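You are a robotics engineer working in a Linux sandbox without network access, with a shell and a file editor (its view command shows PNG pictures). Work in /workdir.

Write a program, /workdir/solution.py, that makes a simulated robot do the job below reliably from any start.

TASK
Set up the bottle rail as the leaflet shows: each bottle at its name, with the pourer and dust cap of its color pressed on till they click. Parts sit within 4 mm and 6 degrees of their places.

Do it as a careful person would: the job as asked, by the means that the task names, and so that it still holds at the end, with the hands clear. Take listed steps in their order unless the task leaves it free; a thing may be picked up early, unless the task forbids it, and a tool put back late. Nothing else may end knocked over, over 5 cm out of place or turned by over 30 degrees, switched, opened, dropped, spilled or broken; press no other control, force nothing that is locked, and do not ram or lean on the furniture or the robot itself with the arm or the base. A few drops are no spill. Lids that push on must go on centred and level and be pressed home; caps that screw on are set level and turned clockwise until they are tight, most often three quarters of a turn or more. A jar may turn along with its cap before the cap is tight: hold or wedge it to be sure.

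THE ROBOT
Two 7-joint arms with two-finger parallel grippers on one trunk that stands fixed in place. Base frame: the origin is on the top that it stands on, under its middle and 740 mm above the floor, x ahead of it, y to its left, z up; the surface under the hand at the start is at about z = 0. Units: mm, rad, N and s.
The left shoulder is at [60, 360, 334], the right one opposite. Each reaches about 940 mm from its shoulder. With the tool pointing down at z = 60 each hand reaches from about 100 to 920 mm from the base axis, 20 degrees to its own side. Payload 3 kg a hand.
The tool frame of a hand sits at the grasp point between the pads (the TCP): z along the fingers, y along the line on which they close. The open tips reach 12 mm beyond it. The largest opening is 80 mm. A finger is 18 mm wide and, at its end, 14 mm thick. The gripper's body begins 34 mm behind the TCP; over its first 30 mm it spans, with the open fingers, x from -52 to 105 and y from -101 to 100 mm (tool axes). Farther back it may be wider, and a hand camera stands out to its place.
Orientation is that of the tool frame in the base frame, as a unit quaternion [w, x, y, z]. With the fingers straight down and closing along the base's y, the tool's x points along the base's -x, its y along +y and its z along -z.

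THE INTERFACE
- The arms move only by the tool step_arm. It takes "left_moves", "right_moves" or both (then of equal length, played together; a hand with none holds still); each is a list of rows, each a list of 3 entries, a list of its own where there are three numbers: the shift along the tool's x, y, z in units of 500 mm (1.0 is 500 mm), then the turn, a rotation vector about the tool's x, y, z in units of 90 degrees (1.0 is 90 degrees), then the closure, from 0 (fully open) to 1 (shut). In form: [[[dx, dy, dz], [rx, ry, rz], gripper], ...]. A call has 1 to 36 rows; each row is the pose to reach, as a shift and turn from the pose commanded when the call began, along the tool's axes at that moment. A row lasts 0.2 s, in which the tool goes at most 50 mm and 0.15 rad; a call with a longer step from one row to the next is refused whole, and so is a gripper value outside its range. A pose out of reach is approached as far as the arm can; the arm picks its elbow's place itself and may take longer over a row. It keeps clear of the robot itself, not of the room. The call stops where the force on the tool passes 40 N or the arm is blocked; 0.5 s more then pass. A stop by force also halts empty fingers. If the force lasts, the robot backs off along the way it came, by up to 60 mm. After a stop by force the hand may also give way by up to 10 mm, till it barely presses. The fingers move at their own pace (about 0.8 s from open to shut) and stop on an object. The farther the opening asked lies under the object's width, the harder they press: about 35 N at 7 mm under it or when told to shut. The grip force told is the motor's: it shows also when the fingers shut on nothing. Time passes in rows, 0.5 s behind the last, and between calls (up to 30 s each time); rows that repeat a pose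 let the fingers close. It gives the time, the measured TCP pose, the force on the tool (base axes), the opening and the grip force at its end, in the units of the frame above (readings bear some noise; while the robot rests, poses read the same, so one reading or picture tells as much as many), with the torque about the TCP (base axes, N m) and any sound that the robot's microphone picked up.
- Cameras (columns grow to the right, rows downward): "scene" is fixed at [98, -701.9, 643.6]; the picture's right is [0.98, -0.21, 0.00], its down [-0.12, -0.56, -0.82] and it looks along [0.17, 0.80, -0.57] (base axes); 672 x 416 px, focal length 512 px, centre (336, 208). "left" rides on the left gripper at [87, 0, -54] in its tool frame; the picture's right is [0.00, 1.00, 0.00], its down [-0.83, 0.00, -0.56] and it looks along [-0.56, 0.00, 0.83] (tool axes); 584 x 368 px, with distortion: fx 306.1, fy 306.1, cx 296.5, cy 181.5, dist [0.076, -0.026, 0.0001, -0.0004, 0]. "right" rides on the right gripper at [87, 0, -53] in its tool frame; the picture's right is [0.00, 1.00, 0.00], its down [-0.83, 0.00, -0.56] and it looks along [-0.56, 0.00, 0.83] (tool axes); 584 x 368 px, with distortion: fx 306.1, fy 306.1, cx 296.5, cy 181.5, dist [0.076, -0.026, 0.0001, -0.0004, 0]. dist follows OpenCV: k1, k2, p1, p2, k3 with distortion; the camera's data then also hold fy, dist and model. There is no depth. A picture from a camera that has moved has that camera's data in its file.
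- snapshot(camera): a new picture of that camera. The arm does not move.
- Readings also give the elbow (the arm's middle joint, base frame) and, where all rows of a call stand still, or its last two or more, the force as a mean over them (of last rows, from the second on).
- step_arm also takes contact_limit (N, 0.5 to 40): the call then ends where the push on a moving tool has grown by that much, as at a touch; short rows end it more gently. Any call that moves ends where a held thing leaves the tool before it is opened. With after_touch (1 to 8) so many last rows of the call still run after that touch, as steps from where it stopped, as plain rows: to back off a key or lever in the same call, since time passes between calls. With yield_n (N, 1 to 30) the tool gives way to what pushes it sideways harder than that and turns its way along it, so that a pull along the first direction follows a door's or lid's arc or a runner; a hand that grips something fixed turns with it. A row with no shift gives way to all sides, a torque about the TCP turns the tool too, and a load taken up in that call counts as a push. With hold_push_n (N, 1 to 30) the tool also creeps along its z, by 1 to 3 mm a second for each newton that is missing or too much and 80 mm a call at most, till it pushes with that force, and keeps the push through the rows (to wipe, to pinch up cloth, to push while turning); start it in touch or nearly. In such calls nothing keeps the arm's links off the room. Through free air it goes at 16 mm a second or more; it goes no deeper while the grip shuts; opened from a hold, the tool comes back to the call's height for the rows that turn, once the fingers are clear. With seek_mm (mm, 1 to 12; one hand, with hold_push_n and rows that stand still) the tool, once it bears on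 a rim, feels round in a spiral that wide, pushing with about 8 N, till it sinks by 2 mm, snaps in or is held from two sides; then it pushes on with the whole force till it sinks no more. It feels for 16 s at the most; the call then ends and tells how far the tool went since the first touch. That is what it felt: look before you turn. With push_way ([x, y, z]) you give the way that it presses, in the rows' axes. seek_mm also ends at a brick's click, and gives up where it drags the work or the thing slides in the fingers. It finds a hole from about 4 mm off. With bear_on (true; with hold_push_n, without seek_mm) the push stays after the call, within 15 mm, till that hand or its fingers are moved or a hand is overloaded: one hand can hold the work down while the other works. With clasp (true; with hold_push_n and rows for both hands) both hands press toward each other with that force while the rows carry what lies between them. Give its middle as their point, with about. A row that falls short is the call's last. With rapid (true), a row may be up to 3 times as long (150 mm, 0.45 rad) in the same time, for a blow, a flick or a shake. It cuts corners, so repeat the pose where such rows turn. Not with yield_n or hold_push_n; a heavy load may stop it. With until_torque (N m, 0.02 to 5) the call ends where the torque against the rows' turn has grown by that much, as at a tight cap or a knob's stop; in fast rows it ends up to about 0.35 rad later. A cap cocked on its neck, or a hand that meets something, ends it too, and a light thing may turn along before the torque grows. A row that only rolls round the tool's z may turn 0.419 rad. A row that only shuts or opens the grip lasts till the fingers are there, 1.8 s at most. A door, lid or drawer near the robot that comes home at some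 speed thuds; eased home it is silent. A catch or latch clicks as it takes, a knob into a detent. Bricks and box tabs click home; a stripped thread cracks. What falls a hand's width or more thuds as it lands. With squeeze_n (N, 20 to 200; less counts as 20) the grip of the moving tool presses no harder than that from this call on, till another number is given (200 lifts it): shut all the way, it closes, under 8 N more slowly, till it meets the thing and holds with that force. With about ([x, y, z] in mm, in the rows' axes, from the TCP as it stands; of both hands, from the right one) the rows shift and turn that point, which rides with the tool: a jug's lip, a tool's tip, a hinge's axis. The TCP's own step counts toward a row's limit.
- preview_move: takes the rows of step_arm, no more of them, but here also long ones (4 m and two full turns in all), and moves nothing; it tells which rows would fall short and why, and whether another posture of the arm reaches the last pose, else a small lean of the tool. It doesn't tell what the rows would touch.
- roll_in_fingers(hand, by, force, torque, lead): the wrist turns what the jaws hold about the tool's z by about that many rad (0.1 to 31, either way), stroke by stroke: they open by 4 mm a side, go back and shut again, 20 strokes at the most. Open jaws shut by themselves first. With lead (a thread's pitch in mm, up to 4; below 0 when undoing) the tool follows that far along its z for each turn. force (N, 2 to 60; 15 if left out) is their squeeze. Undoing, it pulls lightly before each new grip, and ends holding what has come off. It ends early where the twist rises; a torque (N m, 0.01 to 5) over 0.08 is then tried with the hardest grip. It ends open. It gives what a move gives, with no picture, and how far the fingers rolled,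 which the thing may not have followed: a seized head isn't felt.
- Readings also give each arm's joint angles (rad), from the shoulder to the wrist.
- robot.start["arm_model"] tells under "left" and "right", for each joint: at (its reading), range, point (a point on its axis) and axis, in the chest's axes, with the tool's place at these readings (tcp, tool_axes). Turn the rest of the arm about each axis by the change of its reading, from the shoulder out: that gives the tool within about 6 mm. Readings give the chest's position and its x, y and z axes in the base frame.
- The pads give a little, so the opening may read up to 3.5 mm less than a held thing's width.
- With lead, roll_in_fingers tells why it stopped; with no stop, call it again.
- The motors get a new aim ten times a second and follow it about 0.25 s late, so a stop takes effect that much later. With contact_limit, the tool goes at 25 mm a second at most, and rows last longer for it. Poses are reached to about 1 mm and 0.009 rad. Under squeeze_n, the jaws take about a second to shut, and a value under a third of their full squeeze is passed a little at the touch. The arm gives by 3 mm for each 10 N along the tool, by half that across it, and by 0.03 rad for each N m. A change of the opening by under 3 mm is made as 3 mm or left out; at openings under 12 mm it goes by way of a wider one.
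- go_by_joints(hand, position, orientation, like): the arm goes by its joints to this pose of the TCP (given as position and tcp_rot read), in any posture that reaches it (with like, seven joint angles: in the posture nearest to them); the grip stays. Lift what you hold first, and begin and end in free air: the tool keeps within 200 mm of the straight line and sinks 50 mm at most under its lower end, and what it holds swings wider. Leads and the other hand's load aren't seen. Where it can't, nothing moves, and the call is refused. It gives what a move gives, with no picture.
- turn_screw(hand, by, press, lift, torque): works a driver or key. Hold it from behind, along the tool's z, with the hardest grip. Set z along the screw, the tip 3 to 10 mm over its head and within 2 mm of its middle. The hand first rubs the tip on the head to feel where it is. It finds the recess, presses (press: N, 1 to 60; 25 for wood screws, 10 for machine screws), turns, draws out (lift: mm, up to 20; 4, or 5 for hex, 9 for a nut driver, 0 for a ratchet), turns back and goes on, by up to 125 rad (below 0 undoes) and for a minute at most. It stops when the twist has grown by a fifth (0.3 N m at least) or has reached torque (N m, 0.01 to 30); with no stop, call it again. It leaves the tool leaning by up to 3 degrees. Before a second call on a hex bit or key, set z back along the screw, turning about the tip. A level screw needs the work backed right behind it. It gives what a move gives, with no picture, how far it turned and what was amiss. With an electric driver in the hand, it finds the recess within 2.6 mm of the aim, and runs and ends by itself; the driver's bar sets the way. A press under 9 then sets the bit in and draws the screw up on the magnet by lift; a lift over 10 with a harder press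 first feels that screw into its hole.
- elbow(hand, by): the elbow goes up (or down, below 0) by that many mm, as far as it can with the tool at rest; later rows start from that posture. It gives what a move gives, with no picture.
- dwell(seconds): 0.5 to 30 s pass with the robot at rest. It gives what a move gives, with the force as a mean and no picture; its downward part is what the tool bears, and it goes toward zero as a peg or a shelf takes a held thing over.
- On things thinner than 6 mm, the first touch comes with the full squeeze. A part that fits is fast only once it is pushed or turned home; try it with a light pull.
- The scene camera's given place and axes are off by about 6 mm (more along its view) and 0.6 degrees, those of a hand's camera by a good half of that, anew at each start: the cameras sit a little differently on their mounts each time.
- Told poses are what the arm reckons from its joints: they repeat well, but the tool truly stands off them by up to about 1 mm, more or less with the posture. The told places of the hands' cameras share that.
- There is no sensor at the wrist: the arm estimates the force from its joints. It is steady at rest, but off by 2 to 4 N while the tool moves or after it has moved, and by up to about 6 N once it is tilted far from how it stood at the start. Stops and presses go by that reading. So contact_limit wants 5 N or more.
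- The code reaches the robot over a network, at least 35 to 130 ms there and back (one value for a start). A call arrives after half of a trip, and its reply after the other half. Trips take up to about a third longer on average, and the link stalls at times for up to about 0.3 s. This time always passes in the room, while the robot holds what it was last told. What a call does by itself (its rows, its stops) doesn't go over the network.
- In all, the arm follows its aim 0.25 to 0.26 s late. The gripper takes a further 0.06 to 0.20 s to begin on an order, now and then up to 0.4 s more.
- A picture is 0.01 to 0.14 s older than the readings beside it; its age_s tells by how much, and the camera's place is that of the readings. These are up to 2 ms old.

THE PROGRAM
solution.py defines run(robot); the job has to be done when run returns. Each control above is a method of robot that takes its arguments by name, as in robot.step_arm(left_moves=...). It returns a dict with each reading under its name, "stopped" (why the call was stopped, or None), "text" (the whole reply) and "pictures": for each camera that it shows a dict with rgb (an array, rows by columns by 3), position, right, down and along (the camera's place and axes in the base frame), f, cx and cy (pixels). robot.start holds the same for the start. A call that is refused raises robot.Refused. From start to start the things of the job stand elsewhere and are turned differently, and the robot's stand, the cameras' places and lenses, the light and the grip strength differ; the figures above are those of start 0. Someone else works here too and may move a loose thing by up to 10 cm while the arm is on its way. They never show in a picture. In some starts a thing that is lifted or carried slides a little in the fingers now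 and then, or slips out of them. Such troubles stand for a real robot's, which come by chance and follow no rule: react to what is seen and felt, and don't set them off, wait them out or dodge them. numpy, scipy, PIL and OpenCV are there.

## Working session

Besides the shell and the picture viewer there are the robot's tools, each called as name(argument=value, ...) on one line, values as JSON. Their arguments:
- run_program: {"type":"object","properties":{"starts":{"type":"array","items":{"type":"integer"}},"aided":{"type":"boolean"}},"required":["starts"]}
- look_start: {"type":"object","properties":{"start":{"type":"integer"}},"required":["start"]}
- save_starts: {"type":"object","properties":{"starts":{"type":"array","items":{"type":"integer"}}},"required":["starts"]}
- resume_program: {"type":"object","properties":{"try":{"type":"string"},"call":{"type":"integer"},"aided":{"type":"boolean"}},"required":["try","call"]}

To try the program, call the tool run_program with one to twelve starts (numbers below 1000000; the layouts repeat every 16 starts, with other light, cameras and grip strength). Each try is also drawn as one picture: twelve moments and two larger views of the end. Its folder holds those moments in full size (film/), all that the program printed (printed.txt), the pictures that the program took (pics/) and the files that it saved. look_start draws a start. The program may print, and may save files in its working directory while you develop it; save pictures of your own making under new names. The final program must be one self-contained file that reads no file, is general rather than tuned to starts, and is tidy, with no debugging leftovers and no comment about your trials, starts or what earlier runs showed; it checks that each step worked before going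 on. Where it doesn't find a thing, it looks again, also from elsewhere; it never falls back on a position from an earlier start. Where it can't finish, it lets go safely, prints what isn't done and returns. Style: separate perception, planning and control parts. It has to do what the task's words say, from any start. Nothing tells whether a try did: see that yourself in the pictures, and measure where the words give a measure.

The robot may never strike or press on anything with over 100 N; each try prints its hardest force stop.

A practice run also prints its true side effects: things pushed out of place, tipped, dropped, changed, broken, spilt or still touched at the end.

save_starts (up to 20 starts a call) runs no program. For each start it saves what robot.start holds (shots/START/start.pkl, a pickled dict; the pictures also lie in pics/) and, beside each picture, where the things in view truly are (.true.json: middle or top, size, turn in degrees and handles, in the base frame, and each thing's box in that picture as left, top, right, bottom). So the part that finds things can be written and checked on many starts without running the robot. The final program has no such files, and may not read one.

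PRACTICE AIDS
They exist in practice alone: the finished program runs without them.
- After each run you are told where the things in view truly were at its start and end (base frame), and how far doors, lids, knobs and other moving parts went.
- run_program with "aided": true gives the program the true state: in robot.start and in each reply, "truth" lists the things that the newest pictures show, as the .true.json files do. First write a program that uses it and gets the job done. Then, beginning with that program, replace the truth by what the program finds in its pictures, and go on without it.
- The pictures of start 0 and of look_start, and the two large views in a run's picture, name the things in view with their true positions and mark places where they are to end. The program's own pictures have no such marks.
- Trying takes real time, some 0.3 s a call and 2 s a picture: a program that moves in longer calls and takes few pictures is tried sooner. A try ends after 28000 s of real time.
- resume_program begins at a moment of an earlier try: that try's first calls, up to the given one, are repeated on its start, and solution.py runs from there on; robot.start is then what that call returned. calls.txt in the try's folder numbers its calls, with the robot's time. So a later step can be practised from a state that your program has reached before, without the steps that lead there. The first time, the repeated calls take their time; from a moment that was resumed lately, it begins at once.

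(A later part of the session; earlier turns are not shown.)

```bash
cd /workdir; ls -la . src tmp runs; wc -l src/*; cat src/p1_common.py
```

```text
.:
total 56
drwxr-xr-x  8 agent agent  4096 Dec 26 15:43 .
drwxr-xr-x 22 root  root   4096 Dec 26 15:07 ..
drwxr-xr-x  2 agent agent  4096 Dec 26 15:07 pics
drwxr-xr-x 24 agent agent  4096 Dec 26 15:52 runs
drwxr-xr-x 38 agent agent  4096 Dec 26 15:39 shots
-rw-r--r--  1 agent agent 19939 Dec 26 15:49 solution.py
drwxr-xr-x  2 agent agent  4096 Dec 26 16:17 src
drwxr-xr-x  3 agent agent  4096 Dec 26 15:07 start0
drwxr-xr-x  2 agent agent  4096 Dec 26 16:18 tmp

runs:
total 96
drwxr-xr-x 24 agent agent 4096 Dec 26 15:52 .
drwxr-xr-x  8 agent agent 4096 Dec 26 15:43 ..
drwxr-xr-x  4 agent agent 4096 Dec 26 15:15 002_start0
drwxr-xr-x  4 agent agent 4096 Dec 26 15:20 003_start0
drwxr-xr-x  4 agent agent 4096 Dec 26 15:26 004_start0
drwxr-xr-x  4 agent agent 4096 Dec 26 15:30 005_start16
drwxr-xr-x  4 agent agent 4096 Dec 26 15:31 006_start16
drwxr-xr-x  4 agent agent 4096 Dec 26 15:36 007_start32
drwxr-xr-x  4 agent agent 4096 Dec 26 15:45 009_start36
drwxr-xr-x  4 agent agent 4096 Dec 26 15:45 009_start37
drwxr-xr-x  4 agent agent 4096 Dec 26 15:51 010_start38
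drwxr-xr-x  4 agent agent 4096 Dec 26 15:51 010_start39
drwxr-xr-x  4 agent agent 4096 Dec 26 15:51 010_start40
drwxr-xr-x  4 agent agent 4096 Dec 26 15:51 010_start41
drwxr-xr-x  4 agent agent 4096 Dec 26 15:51 010_start42
drwxr-xr-x  4 agent agent 4096 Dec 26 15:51 010_start43
drwxr-xr-x  4 agent agent 4096 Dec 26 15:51 010_start44
drwxr-xr-x  4 agent agent 4096 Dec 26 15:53 011_start45
drwxr-xr-x  4 agent agent 4096 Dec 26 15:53 011_start46
drwxr-xr-x  4 agent agent 4096 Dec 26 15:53 011_start47
drwxr-xr-x  4 agent agent 4096 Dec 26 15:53 011_start48
drwxr-xr-x  4 agent agent 4096 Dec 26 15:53 011_start49
drwxr-xr-x  4 agent agent 4096 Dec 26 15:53 011_start50
drwxr-xr-x  4 agent agent 4096 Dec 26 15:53 011_start51

src:
total 72
drwxr-xr-x 2 agent agent  4096 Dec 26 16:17 .
drwxr-xr-x 8 agent agent  4096 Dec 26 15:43 ..
-rw-r--r-- 1 agent agent  7313 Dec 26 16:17 kin.py
-rw-r--r-- 1 agent agent  2292 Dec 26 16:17 obst.py
-rw-r--r-- 1 agent agent  9848 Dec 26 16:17 p1_common.py
-rw-r--r-- 1 agent agent 11785 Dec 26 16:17 plan.py
-rw-r--r-- 1 agent agent  8626 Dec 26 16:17 see1.py
-rw-r--r-- 1 agent agent  1112 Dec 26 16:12 see2.py
-rw-r--r-- 1 agent agent 12040 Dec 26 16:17 see3.py

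tmp:
total 13480
drwxr-xr-x 2 agent agent    4096 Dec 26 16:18 .
drwxr-xr-x 8 agent agent    4096 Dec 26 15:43 ..
-rw-r--r-- 1 agent agent   45493 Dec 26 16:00 V.pkl
-rw-r--r-- 1 agent agent     612 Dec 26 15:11 a.py
-rw-r--r-- 1 agent agent     712 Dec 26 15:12 b.py
-rw-r--r-- 1 agent agent    3857 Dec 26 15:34 base.py
-rw-r--r-- 1 agent agent    2548 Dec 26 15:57 bundle.py
-rw-r--r-- 1 agent agent    3888 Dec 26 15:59 bundle2.py
-rw-r--r-- 1 agent agent     520 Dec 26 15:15 c.py
-rw-r--r-- 1 agent agent    1613 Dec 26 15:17 cam.py
-rw-r--r-- 1 agent agent    1668 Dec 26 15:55 colstat.py
-rw-r--r-- 1 agent agent     414 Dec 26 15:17 d.py
-rw-r--r-- 1 agent agent     293 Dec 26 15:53 data.py
-rw-r--r-- 1 agent agent     582 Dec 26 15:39 e.py
-rw-r--r-- 1 agent agent     253 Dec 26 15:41 f.py
-rw-r--r-- 1 agent agent    1309 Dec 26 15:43 g.py
-rw-r--r-- 1 agent agent     516 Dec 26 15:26 l
-rw-r--r-- 1 agent agent 1324056 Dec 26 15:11 l0.png
-rw-r--r-- 1 agent agent    2466 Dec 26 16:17 lib.py
-rw-r--r-- 1 agent agent 2052096 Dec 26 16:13 m.png
-rw-r--r-- 1 agent agent 2889535 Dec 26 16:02 m2.png
-rw-r--r-- 1 agent agent     783 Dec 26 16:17 mkscenes.py
-rw-r--r-- 1 agent agent     812 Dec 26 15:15 mont.py
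-rw-r--r-- 1 agent agent    2203 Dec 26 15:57 pad.py
-rw-r--r-- 1 agent agent    2606 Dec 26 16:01 padfit.py
-rw-r--r-- 1 agent agent     973 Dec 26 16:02 prof.py
-rw-r--r-- 1 agent agent 1797174 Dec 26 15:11 scene0.png
-rw-r--r-- 1 agent agent 1934477 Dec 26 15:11 scene1.png
-rw-r--r-- 1 agent agent 1768789 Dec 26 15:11 scene2.png
-rw-r--r-- 1 agent agent 1833887 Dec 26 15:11 scene3.png
-rw-r--r-- 1 agent agent   23827 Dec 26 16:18 scenes.pkl
-rw-r--r-- 1 agent agent    2835 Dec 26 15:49 survey_run.py
-rw-r--r-- 1 agent agent     429 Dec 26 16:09 t.py
-rw-r--r-- 1 agent agent     871 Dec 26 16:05 t_fix.py
-rw-r--r-- 1 agent agent     919 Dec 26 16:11 t_hov.py
-rw-r--r-- 1 agent agent    1029 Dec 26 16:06 t_parts.py
-rw-r--r-- 1 agent agent    1808 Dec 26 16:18 t_plan.py
-rw-r--r-- 1 agent agent    1975 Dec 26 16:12 tune.py
  127 src/kin.py
   43 src/obst.py
  279 src/p1_common.py
  244 src/plan.py
  176 src/see1.py
   22 src/see2.py
  226 src/see3.py
 1117 total
"""Sets up the bottle rail: the bottles into their wells, then the pourers, then the dust caps.

The file has four parts:
  shapes      the known sizes of the things, and the record of where they are
  perception  finds and measures the things in the pictures of the hand cameras
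  planning    kinematics, clearances, and the choice of grasps and paths
  control     moves the arms, checks each step and runs the job

Units are mm, rad, N and s; places are in the base frame unless said otherwise.
"""
import copy
from dataclasses import dataclass, field, replace
from functools import cached_property

import cv2
import numpy as np
from scipy.ndimage import map_coordinates
from scipy.optimize import least_squares
from scipy.spatial import cKDTree
from scipy.spatial.transform import Rotation

# ======================================================================================
# Shapes
# ======================================================================================

COLOURS = ("blue", "yellow", "red", "green")
UP = np.array([0.0, 0.0, 1.0])

RAIL_SIZE = (304.0, 84.0, 50.0)
WELL_OFFSETS = (-111.0, -37.0, 37.0, 111.0)
WELL_RADIUS = 27.5
BLOCK_SIZE = (204.0, 48.0, 28.0)
LEAFLET_SIZE = (420.0, 193.0, 265.0)
LABEL = (46.5, 90.0)
RIM_HEIGHT, RIM_RADII = 153.3, (10.8, 13.3)

# Opposite corners of the boxes that enclose the hand's body, and a finger from its face on.
HAND_BOXES = (
    ((-21, -103, -100), (21, 103, -34)), ((-32, -45, -108), (32, 45, -72)),
    ((-53, -18, -76), (-21, 18, -36)), ((21, -6, -98), (80, 6, -58)), ((72, -17, -75), (111, 17, -34)),
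)
FINGER_BOXES = (
    ((-9, 0, -6), (9, 14.5, 10)), ((-6, 0, 10), (6, 14, 12)),
    ((-10, 7, -18), (10, 21, -6)), ((-11, 12, -34), (11, 27, -18)),
)
# Straight edges of a finger pad, from the middle of its face: start, end, points to measure.
PAD_EDGES = (
    ((8.7, 0.8, 9.56), (8.7, 7.8, 9.56), 10),
    ((8.42, 9.35, 8.0), (8.42, 9.4, -5.0), 20),
    ((8.0, 8.22, -5.44), (-8.0, 8.22, -5.44), 16),
    ((-8.7, 0.6, -5.44), (-8.7, 7.4, -5.44), 10),
    ((-8.7, -0.1, -5.2), (-8.7, -0.17, -1.0), 8),
)


def unit(vector):
    return vector / np.linalg.norm(vector, axis=-1, keepdims=True)


def turn_y(angle):
    c, s = np.cos(angle), np.sin(angle)
    zero, one = np.zeros_like(c), np.ones_like(c)
    return np.stack([c, zero, s, zero, one, zero, -s, zero, c], -1).reshape(np.shape(c) + (3, 3))


def turn_z(angle):
    c, s = np.cos(angle), np.sin(angle)
    zero, one = np.zeros_like(c), np.ones_like(c)
    return np.stack([c, -s, zero, s, c, zero, zero, zero, one], -1).reshape(np.shape(c) + (3, 3))


def turn_by(rotation_vector):
    return Rotation.from_rotvec(rotation_vector).as_matrix()


def turn_between(a, b):
    """The least rotation that takes the direction a to the direction b."""
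    normal = np.cross(a, b)
    sine = np.linalg.norm(normal)
    return np.eye(3) if sine < 1e-9 else turn_by(normal / sine * np.arctan2(sine, a @ b))


def angle_between(a, b):
    return float(np.arccos(np.clip(a @ b, -1.0, 1.0)))


def direction(azimuth, elevation=0.0):
    flat = np.cos(elevation)
    return np.array([flat * np.cos(azimuth), flat * np.sin(azimuth), np.sin(elevation)])


def lattice(*steps):
    return np.stack(np.meshgrid(*steps, indexing="ij"), -1).reshape(-1, len(steps))


def circle(centre, radius, count):
    angles = np.arange(count) * 2 * np.pi / count
    return centre + radius * np.c_[np.cos(angles), np.sin(angles), np.zeros(count)]


def box_corners(box):
    return lattice(*np.transpose(box))


def box_surface(size, spacing):
    """Points on the top and the sides of a box that stands on the origin."""
    points = lattice(*(np.linspace(-1, 1, int(length / spacing) + 2) for length in size))
    outer = (np.abs(points[:, :2]).max(axis=1) == 1) | (points[:, 2] == 1)
    return (points[outer] + UP) * size / 2


def finger_boxes(opening):
    """Boxes that enclose the two fingers, in the tool's axes."""
    boxes = np.array(FINGER_BOXES, float) + [0, opening / 2, 0]
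    return np.concatenate([boxes, np.sort(boxes * [1, -1, 1], axis=1)])


@dataclass(frozen=True)
class Pose:
    position: np.ndarray
    rotation: np.ndarray

    def shifted(self, shift):
        return Pose(self.position + shift, self.rotation)

    def to_base(self, points):
        return np.asarray(points, float) @ self.rotation.T + self.position

    def to_local(self, points):
        return (np.asarray(points, float) - self.position) @ self.rotation

    def carry(self, local):
        """The pose in the base frame of what has that pose in this one's axes."""
        return Pose(self.to_base(local.position), self.rotation @ local.rotation)

    def relative(self, other):
        """The other pose in this one's axes."""
        return Pose(self.to_local(other.position), self.rotation.T @ other.rotation)

    def towards(self, other, share):
        """The pose that share of the straight way to the other one."""
        turn = Rotation.from_matrix(self.rotation.T @ other.rotation).as_rotvec()
        return Pose(self.position + share * (other.position - self.position),
                    self.rotation @ turn_by(share * turn))

    def gap(self, other):
        """Distance and angle to the other pose."""
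        return (float(np.linalg.norm(other.position - self.position)),
                float(Rotation.from_matrix(self.rotation.T @ other.rotation).magnitude()))


ORIGIN = Pose(np.zeros(3), np.eye(3))


def tool_rotation(azimuth, lean=0.0):
    """The tool pointing down, then leant to point along the azimuth.

    The camera rides on the side opposite the azimuth: low for a lean above 0, high below 0.
    """
    return turn_z(azimuth) @ turn_y(np.pi - np.asarray(lean, float))


@dataclass(frozen=True)
class Shape:
    """A turned part, along its axis from the end that is lowest in the finished rail.

    bands   convex pieces: what shows them, and their profile as (height, radius) pairs
    middle  the height of the middle of its coloured piece
    rests   the ways it stands or lies: the axis' elevation, and how high the middle then is
    patch   the least and the most area that its colour covers in a view
    seat    the height in the part below it at which it sits, and how deep it goes on or in
    """
    bands: tuple
    middle: float
    rests: tuple
    patch: tuple
    seat: tuple

    @property
    def length(self):
        return self.bands[-1][1][-1][0]

    def radius_at(self, height):
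        return np.interp(height, *np.concatenate([profile for _, profile in self.bands]).T)


STANDING = np.pi / 2
SHAPES = {
    "bottle": Shape(
        bands=((None, ((0, 26), (108, 26), (127, 14))), (None, ((127, 14), (155, 14)))),
        middle=68.0, rests=((STANDING, 68.0),), patch=(150, 5000), seat=(8.0, 42.0)),
    "pourer": Shape(
        bands=(("dark", ((0, 6.9), (5, 9.2), (21, 8.8))),
               ("colour", ((21, 14.8), (33.5, 14.8), (36.5, 6))),
               (None, ((36.5, 4.4), (69.5, 3.1)))),
        middle=28.0, rests=((STANDING, 35.0), (0.37, 16.5), (-0.03, 14.8), (-0.33, 16.3)),
        patch=(200, 1300), seat=(134.0, 21.0)),
    "cap": Shape(
        bands=(("colour", ((0, 9.2), (3.2, 9.2))),
               ("colour", ((3.2, 8.1), (27, 6.9), (30, 5.8), (31.5, 3.6)))),
        middle=15.5, rests=((STANDING, 15.5), (-0.07, 8.0)), patch=(120, 900), seat=(42.0, 27.5)),
}
BELOW = {"pourer": "bottle", "cap": "pourer"}


@dataclass(frozen=True)
class Part:
    """A bottle, pourer or cap. Its pose has z along its axis; score tells how well it was seen."""
    kind: str
    colour: str
    pose: Pose
    score: float = 0.0

    @property
    def name(self):
        return f"{self.colour} {self.kind}"

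    @property
    def shape(self):
        return SHAPES[self.kind]

    @property
    def axis(self):
        return self.pose.rotation[:, 2]

    @property
    def middle(self):
        return self.point(self.shape.middle)

    @property
    def standing(self):
        return self.axis[2] > 0.9

    def point(self, height):
        return self.pose.position + height * self.axis

    def at(self, pose):
        return replace(self, pose=pose)

    def surface(self):
        heights = np.linspace(0, self.shape.length, 16)
        rings = [circle(height * UP, radius, int(6 + radius / 2))
                 for height, radius in zip(heights, self.shape.radius_at(heights))]
        return self.pose.to_base(np.concatenate(rings))


def resting(kind, colour, middle, azimuth, elevation):
    rotation = turn_z(azimuth) @ turn_y(STANDING - elevation)
    return Part(kind, colour, Pose(middle - SHAPES[kind].middle * rotation[:, 2], rotation))


@dataclass
class Scene:
    """Where the things are, as far as they have been seen."""
    rail: Pose = None
    plates: list = None
    block: Pose = None
    leaflet: Pose = None
    parts: dict = field(default_factory=dict)

    def seat(self, part):
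        """Where the part's lower end belongs."""
        height = part.shape.seat[0]
        if part.kind == "bottle":
            return self.rail.to_base([WELL_OFFSETS[self.plates.index(part.colour)], 0.0, height])
        return self.parts[f"{part.colour} {BELOW[part.kind]}"].point(height)

    def surface(self, without=()):
        """Points all over the things, but for the parts of these names."""
        points = [part.surface() for name, part in self.parts.items() if name not in without]
        if self.rail:
            points.append(self.rail.to_base(box_surface(RAIL_SIZE, 10)))
        if self.block:
            points.append(self.block.to_base(box_surface(BLOCK_SIZE, 7)))
        if self.leaflet:
            sheets = lattice(np.linspace(-0.5, 0.5, 31), np.linspace(-0.5, 0.5, 45), [0.0])
            sheets[:, 2] = 1 - 2 * np.abs(sheets[:, 1])
            points.append(self.leaflet.to_base(sheets * LEAFLET_SIZE))
        return points
```

```bash
cd /workdir; cat src/kin.py src/obst.py src/plan.py; cat tmp/t_plan.py
```

```text
class Kinematics:
    """Forward and inverse kinematics of one arm, and the balls that enclose its links."""

    # Link, centre in the link's axes (y towards the robot's middle), radius.
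    LINK_BALLS = (
        (0, 0, 62, 0, 62), (0, 0, -62, 0, 62), (0, 0, 0, -70, 80),
        (1, 0, 0, 70, 72), (1, 0, 0, 140, 60),
        (2, 0, 0, 205, 60), (2, 45, 0, 265, 66), (2, 82, 52, 316, 58), (2, 82, -52, 316, 58),
        (3, -45, 0, 50, 66), (3, -82, 0, 110, 58),
        (4, 0, 5, -225, 55), (4, 0, 40, -165, 45), (4, 0, 72, -110, 40), (4, 0, 82, -55, 44),
        (4, 0, 80, 0, 52),
        (5, 0, 0, 0, 54), (5, -44, 0, 0, 52), (5, -88, 0, -40, 50), (5, -88, 0, 15, 48),
        (6, 0, 0, -130, 52), (6, 0, 55, -130, 42), (6, 0, -55, -130, 42),
        (6, 0, 0, -66, 42), (6, 0, 42, -64, 36), (6, 0, -42, -64, 36), (6, 0, 78, -64, 36),
        (6, 0, -78, -64, 36), (6, 55, 0, -76, 20), (6, 91, 0, -55, 23), (6, -40, 0, -52, 26),
        (6, 0, 42, -10, 27), (6, 0, -42, -10, 27), (6, 0, 0, -10, 24),
    )
    MOVING_BALLS, ARM_BALLS, HAND_BALLS = slice(5, None), slice(5, -11), slice(-11, None)

    def __init__(self, model, chest):
        points, axes = np.array(model["point"]), unit(np.array(model["axis"]))
        points = np.vstack([points, model["tcp"]])
        for joint, angle in enumerate(model["at"]):
            undo = turn_by(-angle * axes[joint])
            points[joint + 1:] = (points[joint + 1:] - points[joint]) @ undo.T + points[joint]
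            axes[joint + 1:] = axes[joint + 1:] @ undo.T
        self.signs = np.sign(axes.sum(axis=1))
        self.limits = np.array(model["range"])
        self.shoulder = points[0] + chest
        in_plane = np.array([1.0, 0.0, 1.0])
        self.upper = (points[3] - points[0]) * in_plane
        self.fore = (points[4] - points[3]) * in_plane
        self.wrist_offset, _, self.tool_length = points[7] - points[4]

        balls = np.array(self.LINK_BALLS, float)
        self.ball_links = balls[:, 0].astype(int)
        self.ball_centres = balls[:, 1:4] * [1.0, -np.sign(self.shoulder[1]), 1.0]
        self.ball_radii = balls[:, 4]
        first, second = np.meshgrid(self.ball_links, self.ball_links, indexing="ij")
        in_hand = np.arange(len(balls)) >= len(balls) + self.HAND_BALLS.start
        on_forearm = (first == 4) & (self.ball_centres[:, 2:] < -100)
        self.ball_pairs = np.nonzero(((first <= 1) & (second >= 5))
                                     | (((first <= 3) | on_forearm) & in_hand))

    def links(self, joints):
        """Rotations (n, 7, 3, 3) and origins (n, 7, 3) of the links; the last is the tool."""
        angles = np.atleast_2d(joints) * self.signs
        rotations, rotation = [], np.eye(3)
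        for joint in range(7):
            rotation = rotation @ (turn_y if joint % 2 else turn_z)(angles[:, joint])
            rotations.append(rotation)
        shoulder = np.broadcast_to(self.shoulder, (len(angles), 3))
        elbow = shoulder + rotations[2] @ self.upper
        wrist = elbow + rotations[3] @ self.fore
        tcp = wrist + rotations[5] @ [self.wrist_offset, 0.0, self.tool_length]
        return np.stack(rotations, 1), np.stack([shoulder] * 3 + [elbow, wrist, wrist, tcp], 1)

    def pose(self, joints):
        rotations, origins = self.links(joints)
        return Pose(origins[0, 6], rotations[0, 6])

    def balls(self, joints):
        rotations, origins = self.links(joints)
        return origins[:, self.ball_links] + np.einsum(
            "nbij,bj->nbi", rotations[:, self.ball_links], self.ball_centres)

    def surface(self, joints):
        """Points on the moving links."""
        spokes = unit(np.delete(lattice(*[(-1.0, 0.0, 1.0)] * 3), 13, axis=0))
        balls = self.balls(joints)[0, :, None] + self.ball_radii[:, None, None] * spokes
        return balls.reshape(-1, 3)

    def self_clearance(self, balls):
        first, second = self.ball_pairs
        gaps = np.linalg.norm(balls[:, first] - balls[:, second], axis=-1)
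        return (gaps - self.ball_radii[first] - self.ball_radii[second]).min(axis=1)

    def limit_margin(self, joints):
        return np.minimum(joints - self.limits[:, 0], self.limits[:, 1] - joints).min(axis=-1)

    def postures(self, pose, last_joint=None):
        """Joint angles (n, 7) within the limits that reach the pose, over the last joint's range."""
        if last_joint is None:
            last_joint = np.arange(*self.limits[6], 0.08)
        q7 = np.tile(last_joint * self.signs[6], 4)
        wrist_side = np.repeat([1.0, 1.0, -1.0, -1.0], len(last_joint))
        shoulder_side = np.repeat([1.0, -1.0, 1.0, -1.0], len(last_joint))
        link6 = pose.rotation @ turn_z(-q7)
        reach = pose.position - link6 @ [self.wrist_offset, 0.0, self.tool_length] - self.shoulder
        upper, fore = np.linalg.norm(self.upper), np.linalg.norm(self.fore)
        with np.errstate(invalid="ignore"):
            q4 = (np.arccos(((reach ** 2).sum(1) - upper ** 2 - fore ** 2) / (2 * upper * fore))
                  + np.arctan2(self.upper[0], self.upper[2]) - np.arctan2(self.fore[0], self.fore[2]))
            in4 = turn_y(-q4) @ self.upper + self.fore
            in6 = np.einsum("nji,nj->ni", link6, reach)
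            q6 = (wrist_side * np.arccos(in4[:, 2] / np.hypot(in6[:, 0], in6[:, 2]))
                  - np.arctan2(in6[:, 0], in6[:, 2]))
            in5 = np.einsum("nij,nj->ni", turn_y(q6), in6)
            q5 = np.arctan2(in4[:, 1], in4[:, 0]) - np.arctan2(in5[:, 1], in5[:, 0])
            link3 = link6 @ turn_y(-q6) @ turn_z(-q5) @ turn_y(-q4)
            q2 = shoulder_side * np.arccos(np.clip(link3[:, 2, 2], -1.0, 1.0))
            q1 = np.arctan2(shoulder_side * link3[:, 1, 2], shoulder_side * link3[:, 0, 2])
            q3 = np.arctan2(shoulder_side * link3[:, 2, 1], -shoulder_side * link3[:, 2, 0])
            joints = np.stack([q1, q2, q3, q4, q5, q6, q7], 1) * self.signs
            middle = self.limits.mean(axis=1)
            joints = (joints - middle + np.pi) % (2 * np.pi) - np.pi + middle
            return joints[self.limit_margin(joints) > 0]

    def follow(self, joints, poses):
        """Postures (n, m, 7) that go from n postures through m near poses with the least motion."""
        joints, track = np.array(joints, float, ndmin=2), []
        for pose in poses:
            for _ in range(3):
                rotations, origins = self.links(joints)
                axes = np.stack([rotations[:, j, :, 1 if j % 2 else 2] for j in range(7)], 1)
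                axes *= self.signs[:, None]
                levers = (origins[:, 6:] - origins) / 300.0
                jacobian = np.concatenate([np.cross(axes, levers), axes], -1)
                rest = pose.rotation @ rotations[:, 6].transpose(0, 2, 1)
                error = np.c_[(pose.position - origins[:, 6]) / 300.0,
                              Rotation.from_matrix(rest).as_rotvec()]
                damped = jacobian.transpose(0, 2, 1) @ jacobian + 1e-3 * np.eye(6)
                step = (jacobian @ np.linalg.solve(damped, error[..., None]))[..., 0]
                joints = joints + np.clip(step, -0.5, 0.5)
            missed = np.linalg.norm(self.links(joints)[1][:, 6] - pose.position, axis=1) > 2.0
            track.append(np.where(missed[:, None], 9.0, joints))
        return np.stack(track, 1)
class Obstacles:
    """What an arm has to keep off: points on the things, a floor and the two walls."""

    BACK_WALL, LEFT_WALL = 750.0, 790.0

    def __init__(self, points, floor=0.0):
        self.points, self.floor = np.concatenate(points), floor
        self.tree = cKDTree(self.points)

    def room_clearance(self, points):
        return np.minimum(points[..., 2] - self.floor, np.minimum(self.BACK_WALL - points[..., 0],
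                                                                  self.LEFT_WALL - points[..., 1]))

    def ball_clearance(self, centres, radii):
        """The least gap of each set of balls (..., b, 3)."""
        distances = self.tree.query(centres, distance_upper_bound=150)[0]
        return (np.minimum(distances, self.room_clearance(centres)) - radii).min(axis=-1)

    def box_clearance(self, poses, boxes):
        """The least gap of boxes in the tool's axes, over the poses."""
        boxes, least = np.array(boxes, float), 40.0
        low, high = boxes[:, 0].min(axis=0) - least, boxes[:, 1].max(axis=0) + least
        near = self.points[np.linalg.norm(self.points[:, :2] - poses[0].position[:2], axis=1) < 300]
        local = np.concatenate([pose.to_local(near) for pose in poses])
        local = local[((local > low) & (local < high)).all(axis=1), None]
        beyond = np.maximum(boxes[:, 0] - local, local - boxes[:, 1])
        gaps = np.linalg.norm(np.maximum(beyond, 0), axis=-1) + np.minimum(beyond.max(axis=-1), 0)
        return float(gaps.min(initial=least))

    def body_clearance(self, poses):
        corners = np.concatenate([box_corners(box) for box in HAND_BOXES])
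        room = min(self.room_clearance(pose.to_base(corners)).min() for pose in (poses[0], poses[-1]))
        return min(self.box_clearance(poses, HAND_BOXES), float(room))


def stand_surface(shoulders):
    """Points on the robot's mast and on the feet of its arms."""
    points = [circle(height * UP, 60 if height < 135 else 32, 18) for height in range(0, 800, 15)]
    for shoulder in shoulders:
        foot = shoulder * [1, 1, 0]
        points += [circle(foot + height * UP, 75 if height < 70 else 62, 30) for height in range(0, 250, 15)]
        points.append(box_surface((140, 190, 70), 15) + foot - [80, 0, 0])
    return np.concatenate(points)
@dataclass(frozen=True)
class Grip:
    """How a kind of part is held: at which heights, with which openings, and leaning how far."""
    heights: tuple
    openings: tuple
    shut: float
    leans: tuple


GRIPS = {
    "bottle": Grip(heights=(143,), openings=(60, 44), shut=0.0, leans=(0, 15, -15, 30, -30, 45, -45, 60, -60, 75)),
    "pourer": Grip(heights=(30, 34, 38), openings=(48, 40, 35), shut=0.0, leans=(0, 15, 30, 45, -15, -30, -45, -60)),
    "cap": Grip(heights=(20,), openings=(36, 28, 24), shut=11.5, leans=(0, 15, 30, -15, -30, -40, -50, -60)),
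}
LOWEST_TCP = 15.5
TRAVEL_HEIGHT = 340.0
APPROACH = 95.0
HOVER = 22.0
AZIMUTHS = np.radians(np.arange(0, 360, 10))


def shortfall(value, least, ample):
    """A cost that is 0 from ample up, grows to 1 at least and is infinite below that."""
    return np.where(value < least, np.inf, np.clip((ample - value) / (ample - least), 0, 1) ** 2)


def straight_line(start, end, step):
    """Poses after start, up to end, at most that many mm or about as many degrees apart."""
    distance, angle = start.gap(end)
    count = int(max(distance, angle * 200) / step) + 1
    return [start.towards(end, (index + 1) / count) for index in range(count)]


def raised(pose, height=TRAVEL_HEIGHT):
    return pose.shifted(max(height - pose.position[2], 0.0) * UP)


def backed_off(pose, distance):
    return pose.shifted(-distance * pose.rotation[:, 2])


@dataclass(frozen=True)
class Grasp:
    """A way to take a part. For one that lies, the azimuth counts from that of its axis."""
    azimuth: float
    lean: float
    height: float

    def pose(self, part):
        position, azimuth = part.point(self.height), self.azimuth
        if not part.standing:
            azimuth += np.arctan2(part.axis[1], part.axis[0])
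        position[2] = max(position[2], LOWEST_TCP)
        return Pose(position, tool_rotation(azimuth, self.lean))


def seated_pose(held, seat, rotation):
    """The tool pose, turned about as given, that stands the held part upright on the seat."""
    rotation = turn_between(rotation @ held.axis, UP) @ rotation
    return Pose(seat - rotation @ held.pose.position, rotation)


@dataclass
class Visit:
    """A goal for the tool, the straight ways that lead off it, and how the arm gets there.

    The tool comes in by the first way, backwards; that way's end is reached by the joint waypoints.
    """
    goal: Pose
    ways: list
    cost: float = 0.0
    grasp: Grasp = None
    opening: float = 80.0
    waypoints: list = None
    posture: np.ndarray = None

    def poses(self, way, step):
        corners = [self.goal] + way
        return [pose for a, b in zip(corners, corners[1:]) for pose in straight_line(a, b, step)]


class Planner:
    """Plans for one arm as it stands, among the things and beside the other arm."""

    def __init__(self, kinematics, joints, scene, robot_surface, held=None):
        self.kinematics, self.joints, self.scene, self.held = kinematics, joints, scene, held
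        self.robot_surface = robot_surface
        self.obstacles = self.obstacles_without()

    def obstacles_without(self, *names):
        if self.scene.rail is None or self.scene.leaflet is None:
            return Obstacles([self.robot_surface], floor=LEAFLET_SIZE[2])
        return Obstacles(self.scene.surface(names) + [self.robot_surface])

    # ---- Postures and joint moves

    def posture_cost(self, joints):
        """The cost of postures (..., 7) for being near a limit, the arm itself or a thing."""
        arm, flat = self.kinematics, joints.reshape(-1, 7)
        balls = arm.balls(flat)
        cost = (shortfall(arm.limit_margin(flat), 0.07, 0.45)
                + shortfall(arm.self_clearance(balls), 6, 45)
                + shortfall(self.obstacles.ball_clearance(balls[:, arm.ARM_BALLS], arm.ball_radii[arm.ARM_BALLS]), 10, 70))
        return cost.reshape(joints.shape[:-1])

    def leg_is_clear(self, start, end, held):
        arm, shares = self.kinematics, np.linspace(0, 1, 8 + int(np.abs(end - start).max() * 10))[:, None]
        joints = start + shares * (end - start)
        rotations, origins = arm.links(joints)
        balls, tools, tcps = arm.balls(joints), rotations[:, 6], origins[:, 6]
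        gaps = self.obstacles.ball_clearance(balls[:, arm.MOVING_BALLS], arm.ball_radii[arm.MOVING_BALLS])
        if held:
            heights = np.linspace(0, held.shape.length, 5)
            centres = tcps[:, None] + np.einsum("nij,bj->nbi", tools, held.point(heights[:, None]))
            gaps = np.minimum(gaps, self.obstacles.ball_clearance(centres, held.shape.radius_at(heights)))
            if held.kind == "bottle" and (tools @ held.axis)[:, 2].min() < np.cos(0.3):
                return False
        inner = arm.self_clearance(balls)
        astray = np.linalg.norm(tcps - tcps[0] - shares * (tcps[-1] - tcps[0]), axis=1)
        return (gaps.min() > min(30, gaps[0] - 2, gaps[-1] - 2) and inner.min() > min(8, inner[0] - 2)
                and astray.max() < 150 and tcps[:, 2].min() > tcps[[0, -1], 2].min() - 35)

    def joint_way(self, start, end, held, depth=2):
        """Postures that lead clear of everything from start to end, or None."""
        if self.leg_is_clear(start, end, held):
            return [end]
        if not depth:
            return None
        arm, middle = self.kinematics, (start + end) / 2
        halfway = arm.pose(middle)
        position = halfway.position * [1, 1, 0] + UP * max(arm.pose(start).position[2], arm.pose(end).position[2])
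        rotation = halfway.rotation
        if held and held.kind == "bottle":
            rotation = turn_between(rotation @ held.axis, UP) @ rotation
        outward = unit((position - arm.shoulder) * [1, 1, 0])
        for shift in (0 * UP, 120 * UP, 80 * UP + 100 * outward, 120 * UP - 100 * outward):
            via = arm.follow(middle, straight_line(halfway, Pose(position + shift, rotation), 80))[0, -1]
            if np.isfinite(self.posture_cost(via)):
                first = self.joint_way(start, via, held, depth - 1)
                second = first and self.joint_way(via, end, held, depth - 1)
                if second:
                    return first + second
        return None

    def cheapest(self, visits, start=None, held=None, limit=np.inf):
        """The visit that the arm does best, with its posture and waypoints filled in, or None."""
        start, held = (self.joints, self.held) if start is None else (start, held)
        ranked = []
        for visit in visits:
            postures = self.kinematics.postures(visit.goal) if visit.cost < limit else []
            if len(postures):
                extra = 0.12 * np.linalg.norm(postures - start, axis=1) + 0.15 * np.abs(postures[:, 2])
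                costs = visit.cost + extra + self.posture_cost(postures)
                order = [index for index in np.argsort(costs)[:15:3] if costs[index] < limit]
                if order:
                    ranked.append((costs[order[0]], visit, postures[order], extra[order]))
        best = None
        for bound, visit, postures, extra in sorted(ranked, key=lambda entry: entry[0])[:12]:
            if bound >= limit:
                break
            tracks = [np.concatenate([postures[:, None], self.kinematics.follow(postures, visit.poses(way, 55))], 1)
                      if way else postures[:, None] for way in visit.ways]
            costs = visit.cost + extra + self.posture_cost(np.concatenate(tracks, 1)).max(axis=1)
            for index in np.argsort(costs)[:3]:
                waypoints = costs[index] < limit and self.joint_way(start, tracks[0][index, -1], held)
                if waypoints:
                    limit = costs[index]
                    best = replace(visit, cost=limit, waypoints=waypoints, posture=tracks[-1][index, -1])
                    break
        return best

    # ---- Looking

    def view(self, eye, target, mount, azimuths=AZIMUTHS[::2]):
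        """A visit that puts the camera at eye, looking at the target."""
        visits = []
        for azimuth in azimuths:
            rotation = turn_between(-UP, unit(target - eye)) @ tool_rotation(azimuth) @ turn_z(np.pi / 2)
            tool = Pose(eye, rotation).carry(mount.relative(ORIGIN))
            visits.append(Visit(tool, [[]], float(shortfall(self.obstacles.body_clearance([tool]), 25, 40))))
        return self.cheapest(visits)

    # ---- Taking and placing

    def hand_cost(self, visit, others, openings):
        """Sets the visit's opening, and adds the cost of the hand's nearness to other things."""
        poses = [visit.goal] + [pose for way in visit.ways for pose in visit.poses(way, 22)]
        visit.cost += float(shortfall(others.body_clearance(poses), 5, 25))
        if np.isfinite(visit.cost):
            costs = [0.35 * rank + shortfall(others.box_clearance(poses[:5], finger_boxes(opening)), 1.5, 10)
                     for rank, opening in enumerate(openings)]
            visit.opening = openings[int(np.argmin(costs))]
            visit.cost += float(min(costs))
        return visit

    def taking(self, part, grasp, others, height=TRAVEL_HEIGHT):
        goal = grasp.pose(part)
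        hover = backed_off(goal, APPROACH)
        visit = Visit(goal, [[hover, raised(hover)], [raised(goal, height)]], grasp=grasp)
        return self.hand_cost(visit, others, GRIPS[part.kind].openings)

    def placings(self, held, seat, others):
        """Visits that put the held part, given in the tool's axes, on the seat."""
        visits = []
        for azimuth in AZIMUTHS:
            goal = seated_pose(held, seat, turn_z(azimuth) @ turn_between(held.axis, UP))
            visits.append(self.hand_cost(Visit(goal, [[raised(goal)]]), others, GRIPS[held.kind].openings))
        return visits

    def grasp_groups(self, part):
        """Grasps of the part, in groups that hold it alike, with what each hold costs; best first."""
        grip, own, groups = GRIPS[part.kind], Obstacles([part.surface()]), []
        sides = [AZIMUTHS] if part.standing else [[0.0], [np.pi]]
        for lean, azimuths in ((np.radians(lean), side) for lean in grip.leans for side in sides):
            for height in grip.heights:
                grasps = [Grasp(azimuth, lean, height) for azimuth in azimuths]
                pose = grasps[0].pose(part)
                if own.box_clearance([pose], HAND_BOXES) > 2.0:
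                    held = part.at(pose.relative(part.pose))
                    slant = np.arctan2(-held.axis[0], -held.axis[2])
                    cost = 0.3 * abs(lean) + 0.5 * abs(slant) ** 2 + 1.5 * max(-slant - 0.3, 0)
                    groups.append((cost, held, grasps))
                    break
        return sorted(groups, key=lambda group: group[0])

    def plan_take(self, part, limit=np.inf):
        """The visit that takes the part so that it can then be put on its seat, or None."""
        others, best = self.obstacles_without(part.name), None
        after = Planner(self.kinematics, self.joints, self.scene, self.robot_surface)
        after.obstacles = others
        for cost, held, grasps in self.grasp_groups(part):
            if cost + 0.5 >= limit:
                break
            take = self.cheapest([self.taking(part, grasp, others) for grasp in grasps], limit=limit - cost)
            place = take and after.cheapest(self.placings(held, self.scene.seat(part), others),
                                            take.posture, held, limit - cost - take.cost)
            if place:
                limit = cost + take.cost + place.cost
                best = replace(take, cost=limit)
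                best.place = place
        return best

    def plan_place(self):
        return self.cheapest(self.placings(self.held, self.scene.seat(self.held), self.obstacles))
from lib import *
import time
S=pickle.load(open('scenes.pkl','rb')); K={h:Kinematics(S['model'][h],np.array([0,0,334.])) for h in ('left','right')}
stand=stand_surface([k.shoulder for k in K.values()])
def scene(n):
    sc=Scene(plates=list(COLOURS),**{k:Pose(np.array(c)*[1,1,0],turn_z(y)) for k,(c,y) in S[n]['fix'].items()})
    for a in S[n]['parts']: p=resting(*a); sc.parts[p.name]=p
    return sc
def park(h):
    s=1 if h=='left' else -1; Q=K[h].postures(Pose(np.array([330.,560*s,440]),tool_rotation(.5*s))); return Q[(np.abs(Q[:,2])+np.abs(Q[:,4])).argmin()]
def slant(part,v):
    a=v.goal.relative(part.pose).rotation[:,2]; return np.degrees(np.arctan2(-a[0],-a[2]))
def job(n):
    sc=scene(n); J={h:park(h) for h in K}; out='%2d'%n; t0=time.time()
    for kind in SHAPES:
        out+=' \n   '
        for c in COLOURS:
            p=sc.parts[c+' '+kind]; best=None
            for h in (('left','right') if kind=='bottle' else ('right','left')):
                o='left' if h=='right' else 'right'
                if best and best.cost<2.5: break
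                v=Planner(K[h],J[h],sc,np.r_[stand,K[o].surface(park(o))]).plan_take(p,best.cost-.5 if best else np.inf)
                if v: best,bh=v,h
            if best:
                out+='| %s%s l%3.0f s%3.0f o%d c%.1f w%d%d '%(c[0],bh[0].upper(),np.degrees(best.grasp.lean),slant(p,best),best.opening,best.cost,len(best.waypoints),len(best.place.waypoints)); J={h:park(h) for h in K}; J[bh]=best.place.posture
            else: out+='| %s NONE %s '%(c[0],p.middle.round())
            sc.parts[p.name]=p.at(Pose(sc.seat(p),np.eye(3)))
    return out+' %.0fs'%(time.time()-t0)
if __name__=='__main__':
    from multiprocessing import Pool
    for s in Pool(2).imap(job,[int(a) for a in sys.argv[1:]] or range(16)): print(s,flush=True)
```

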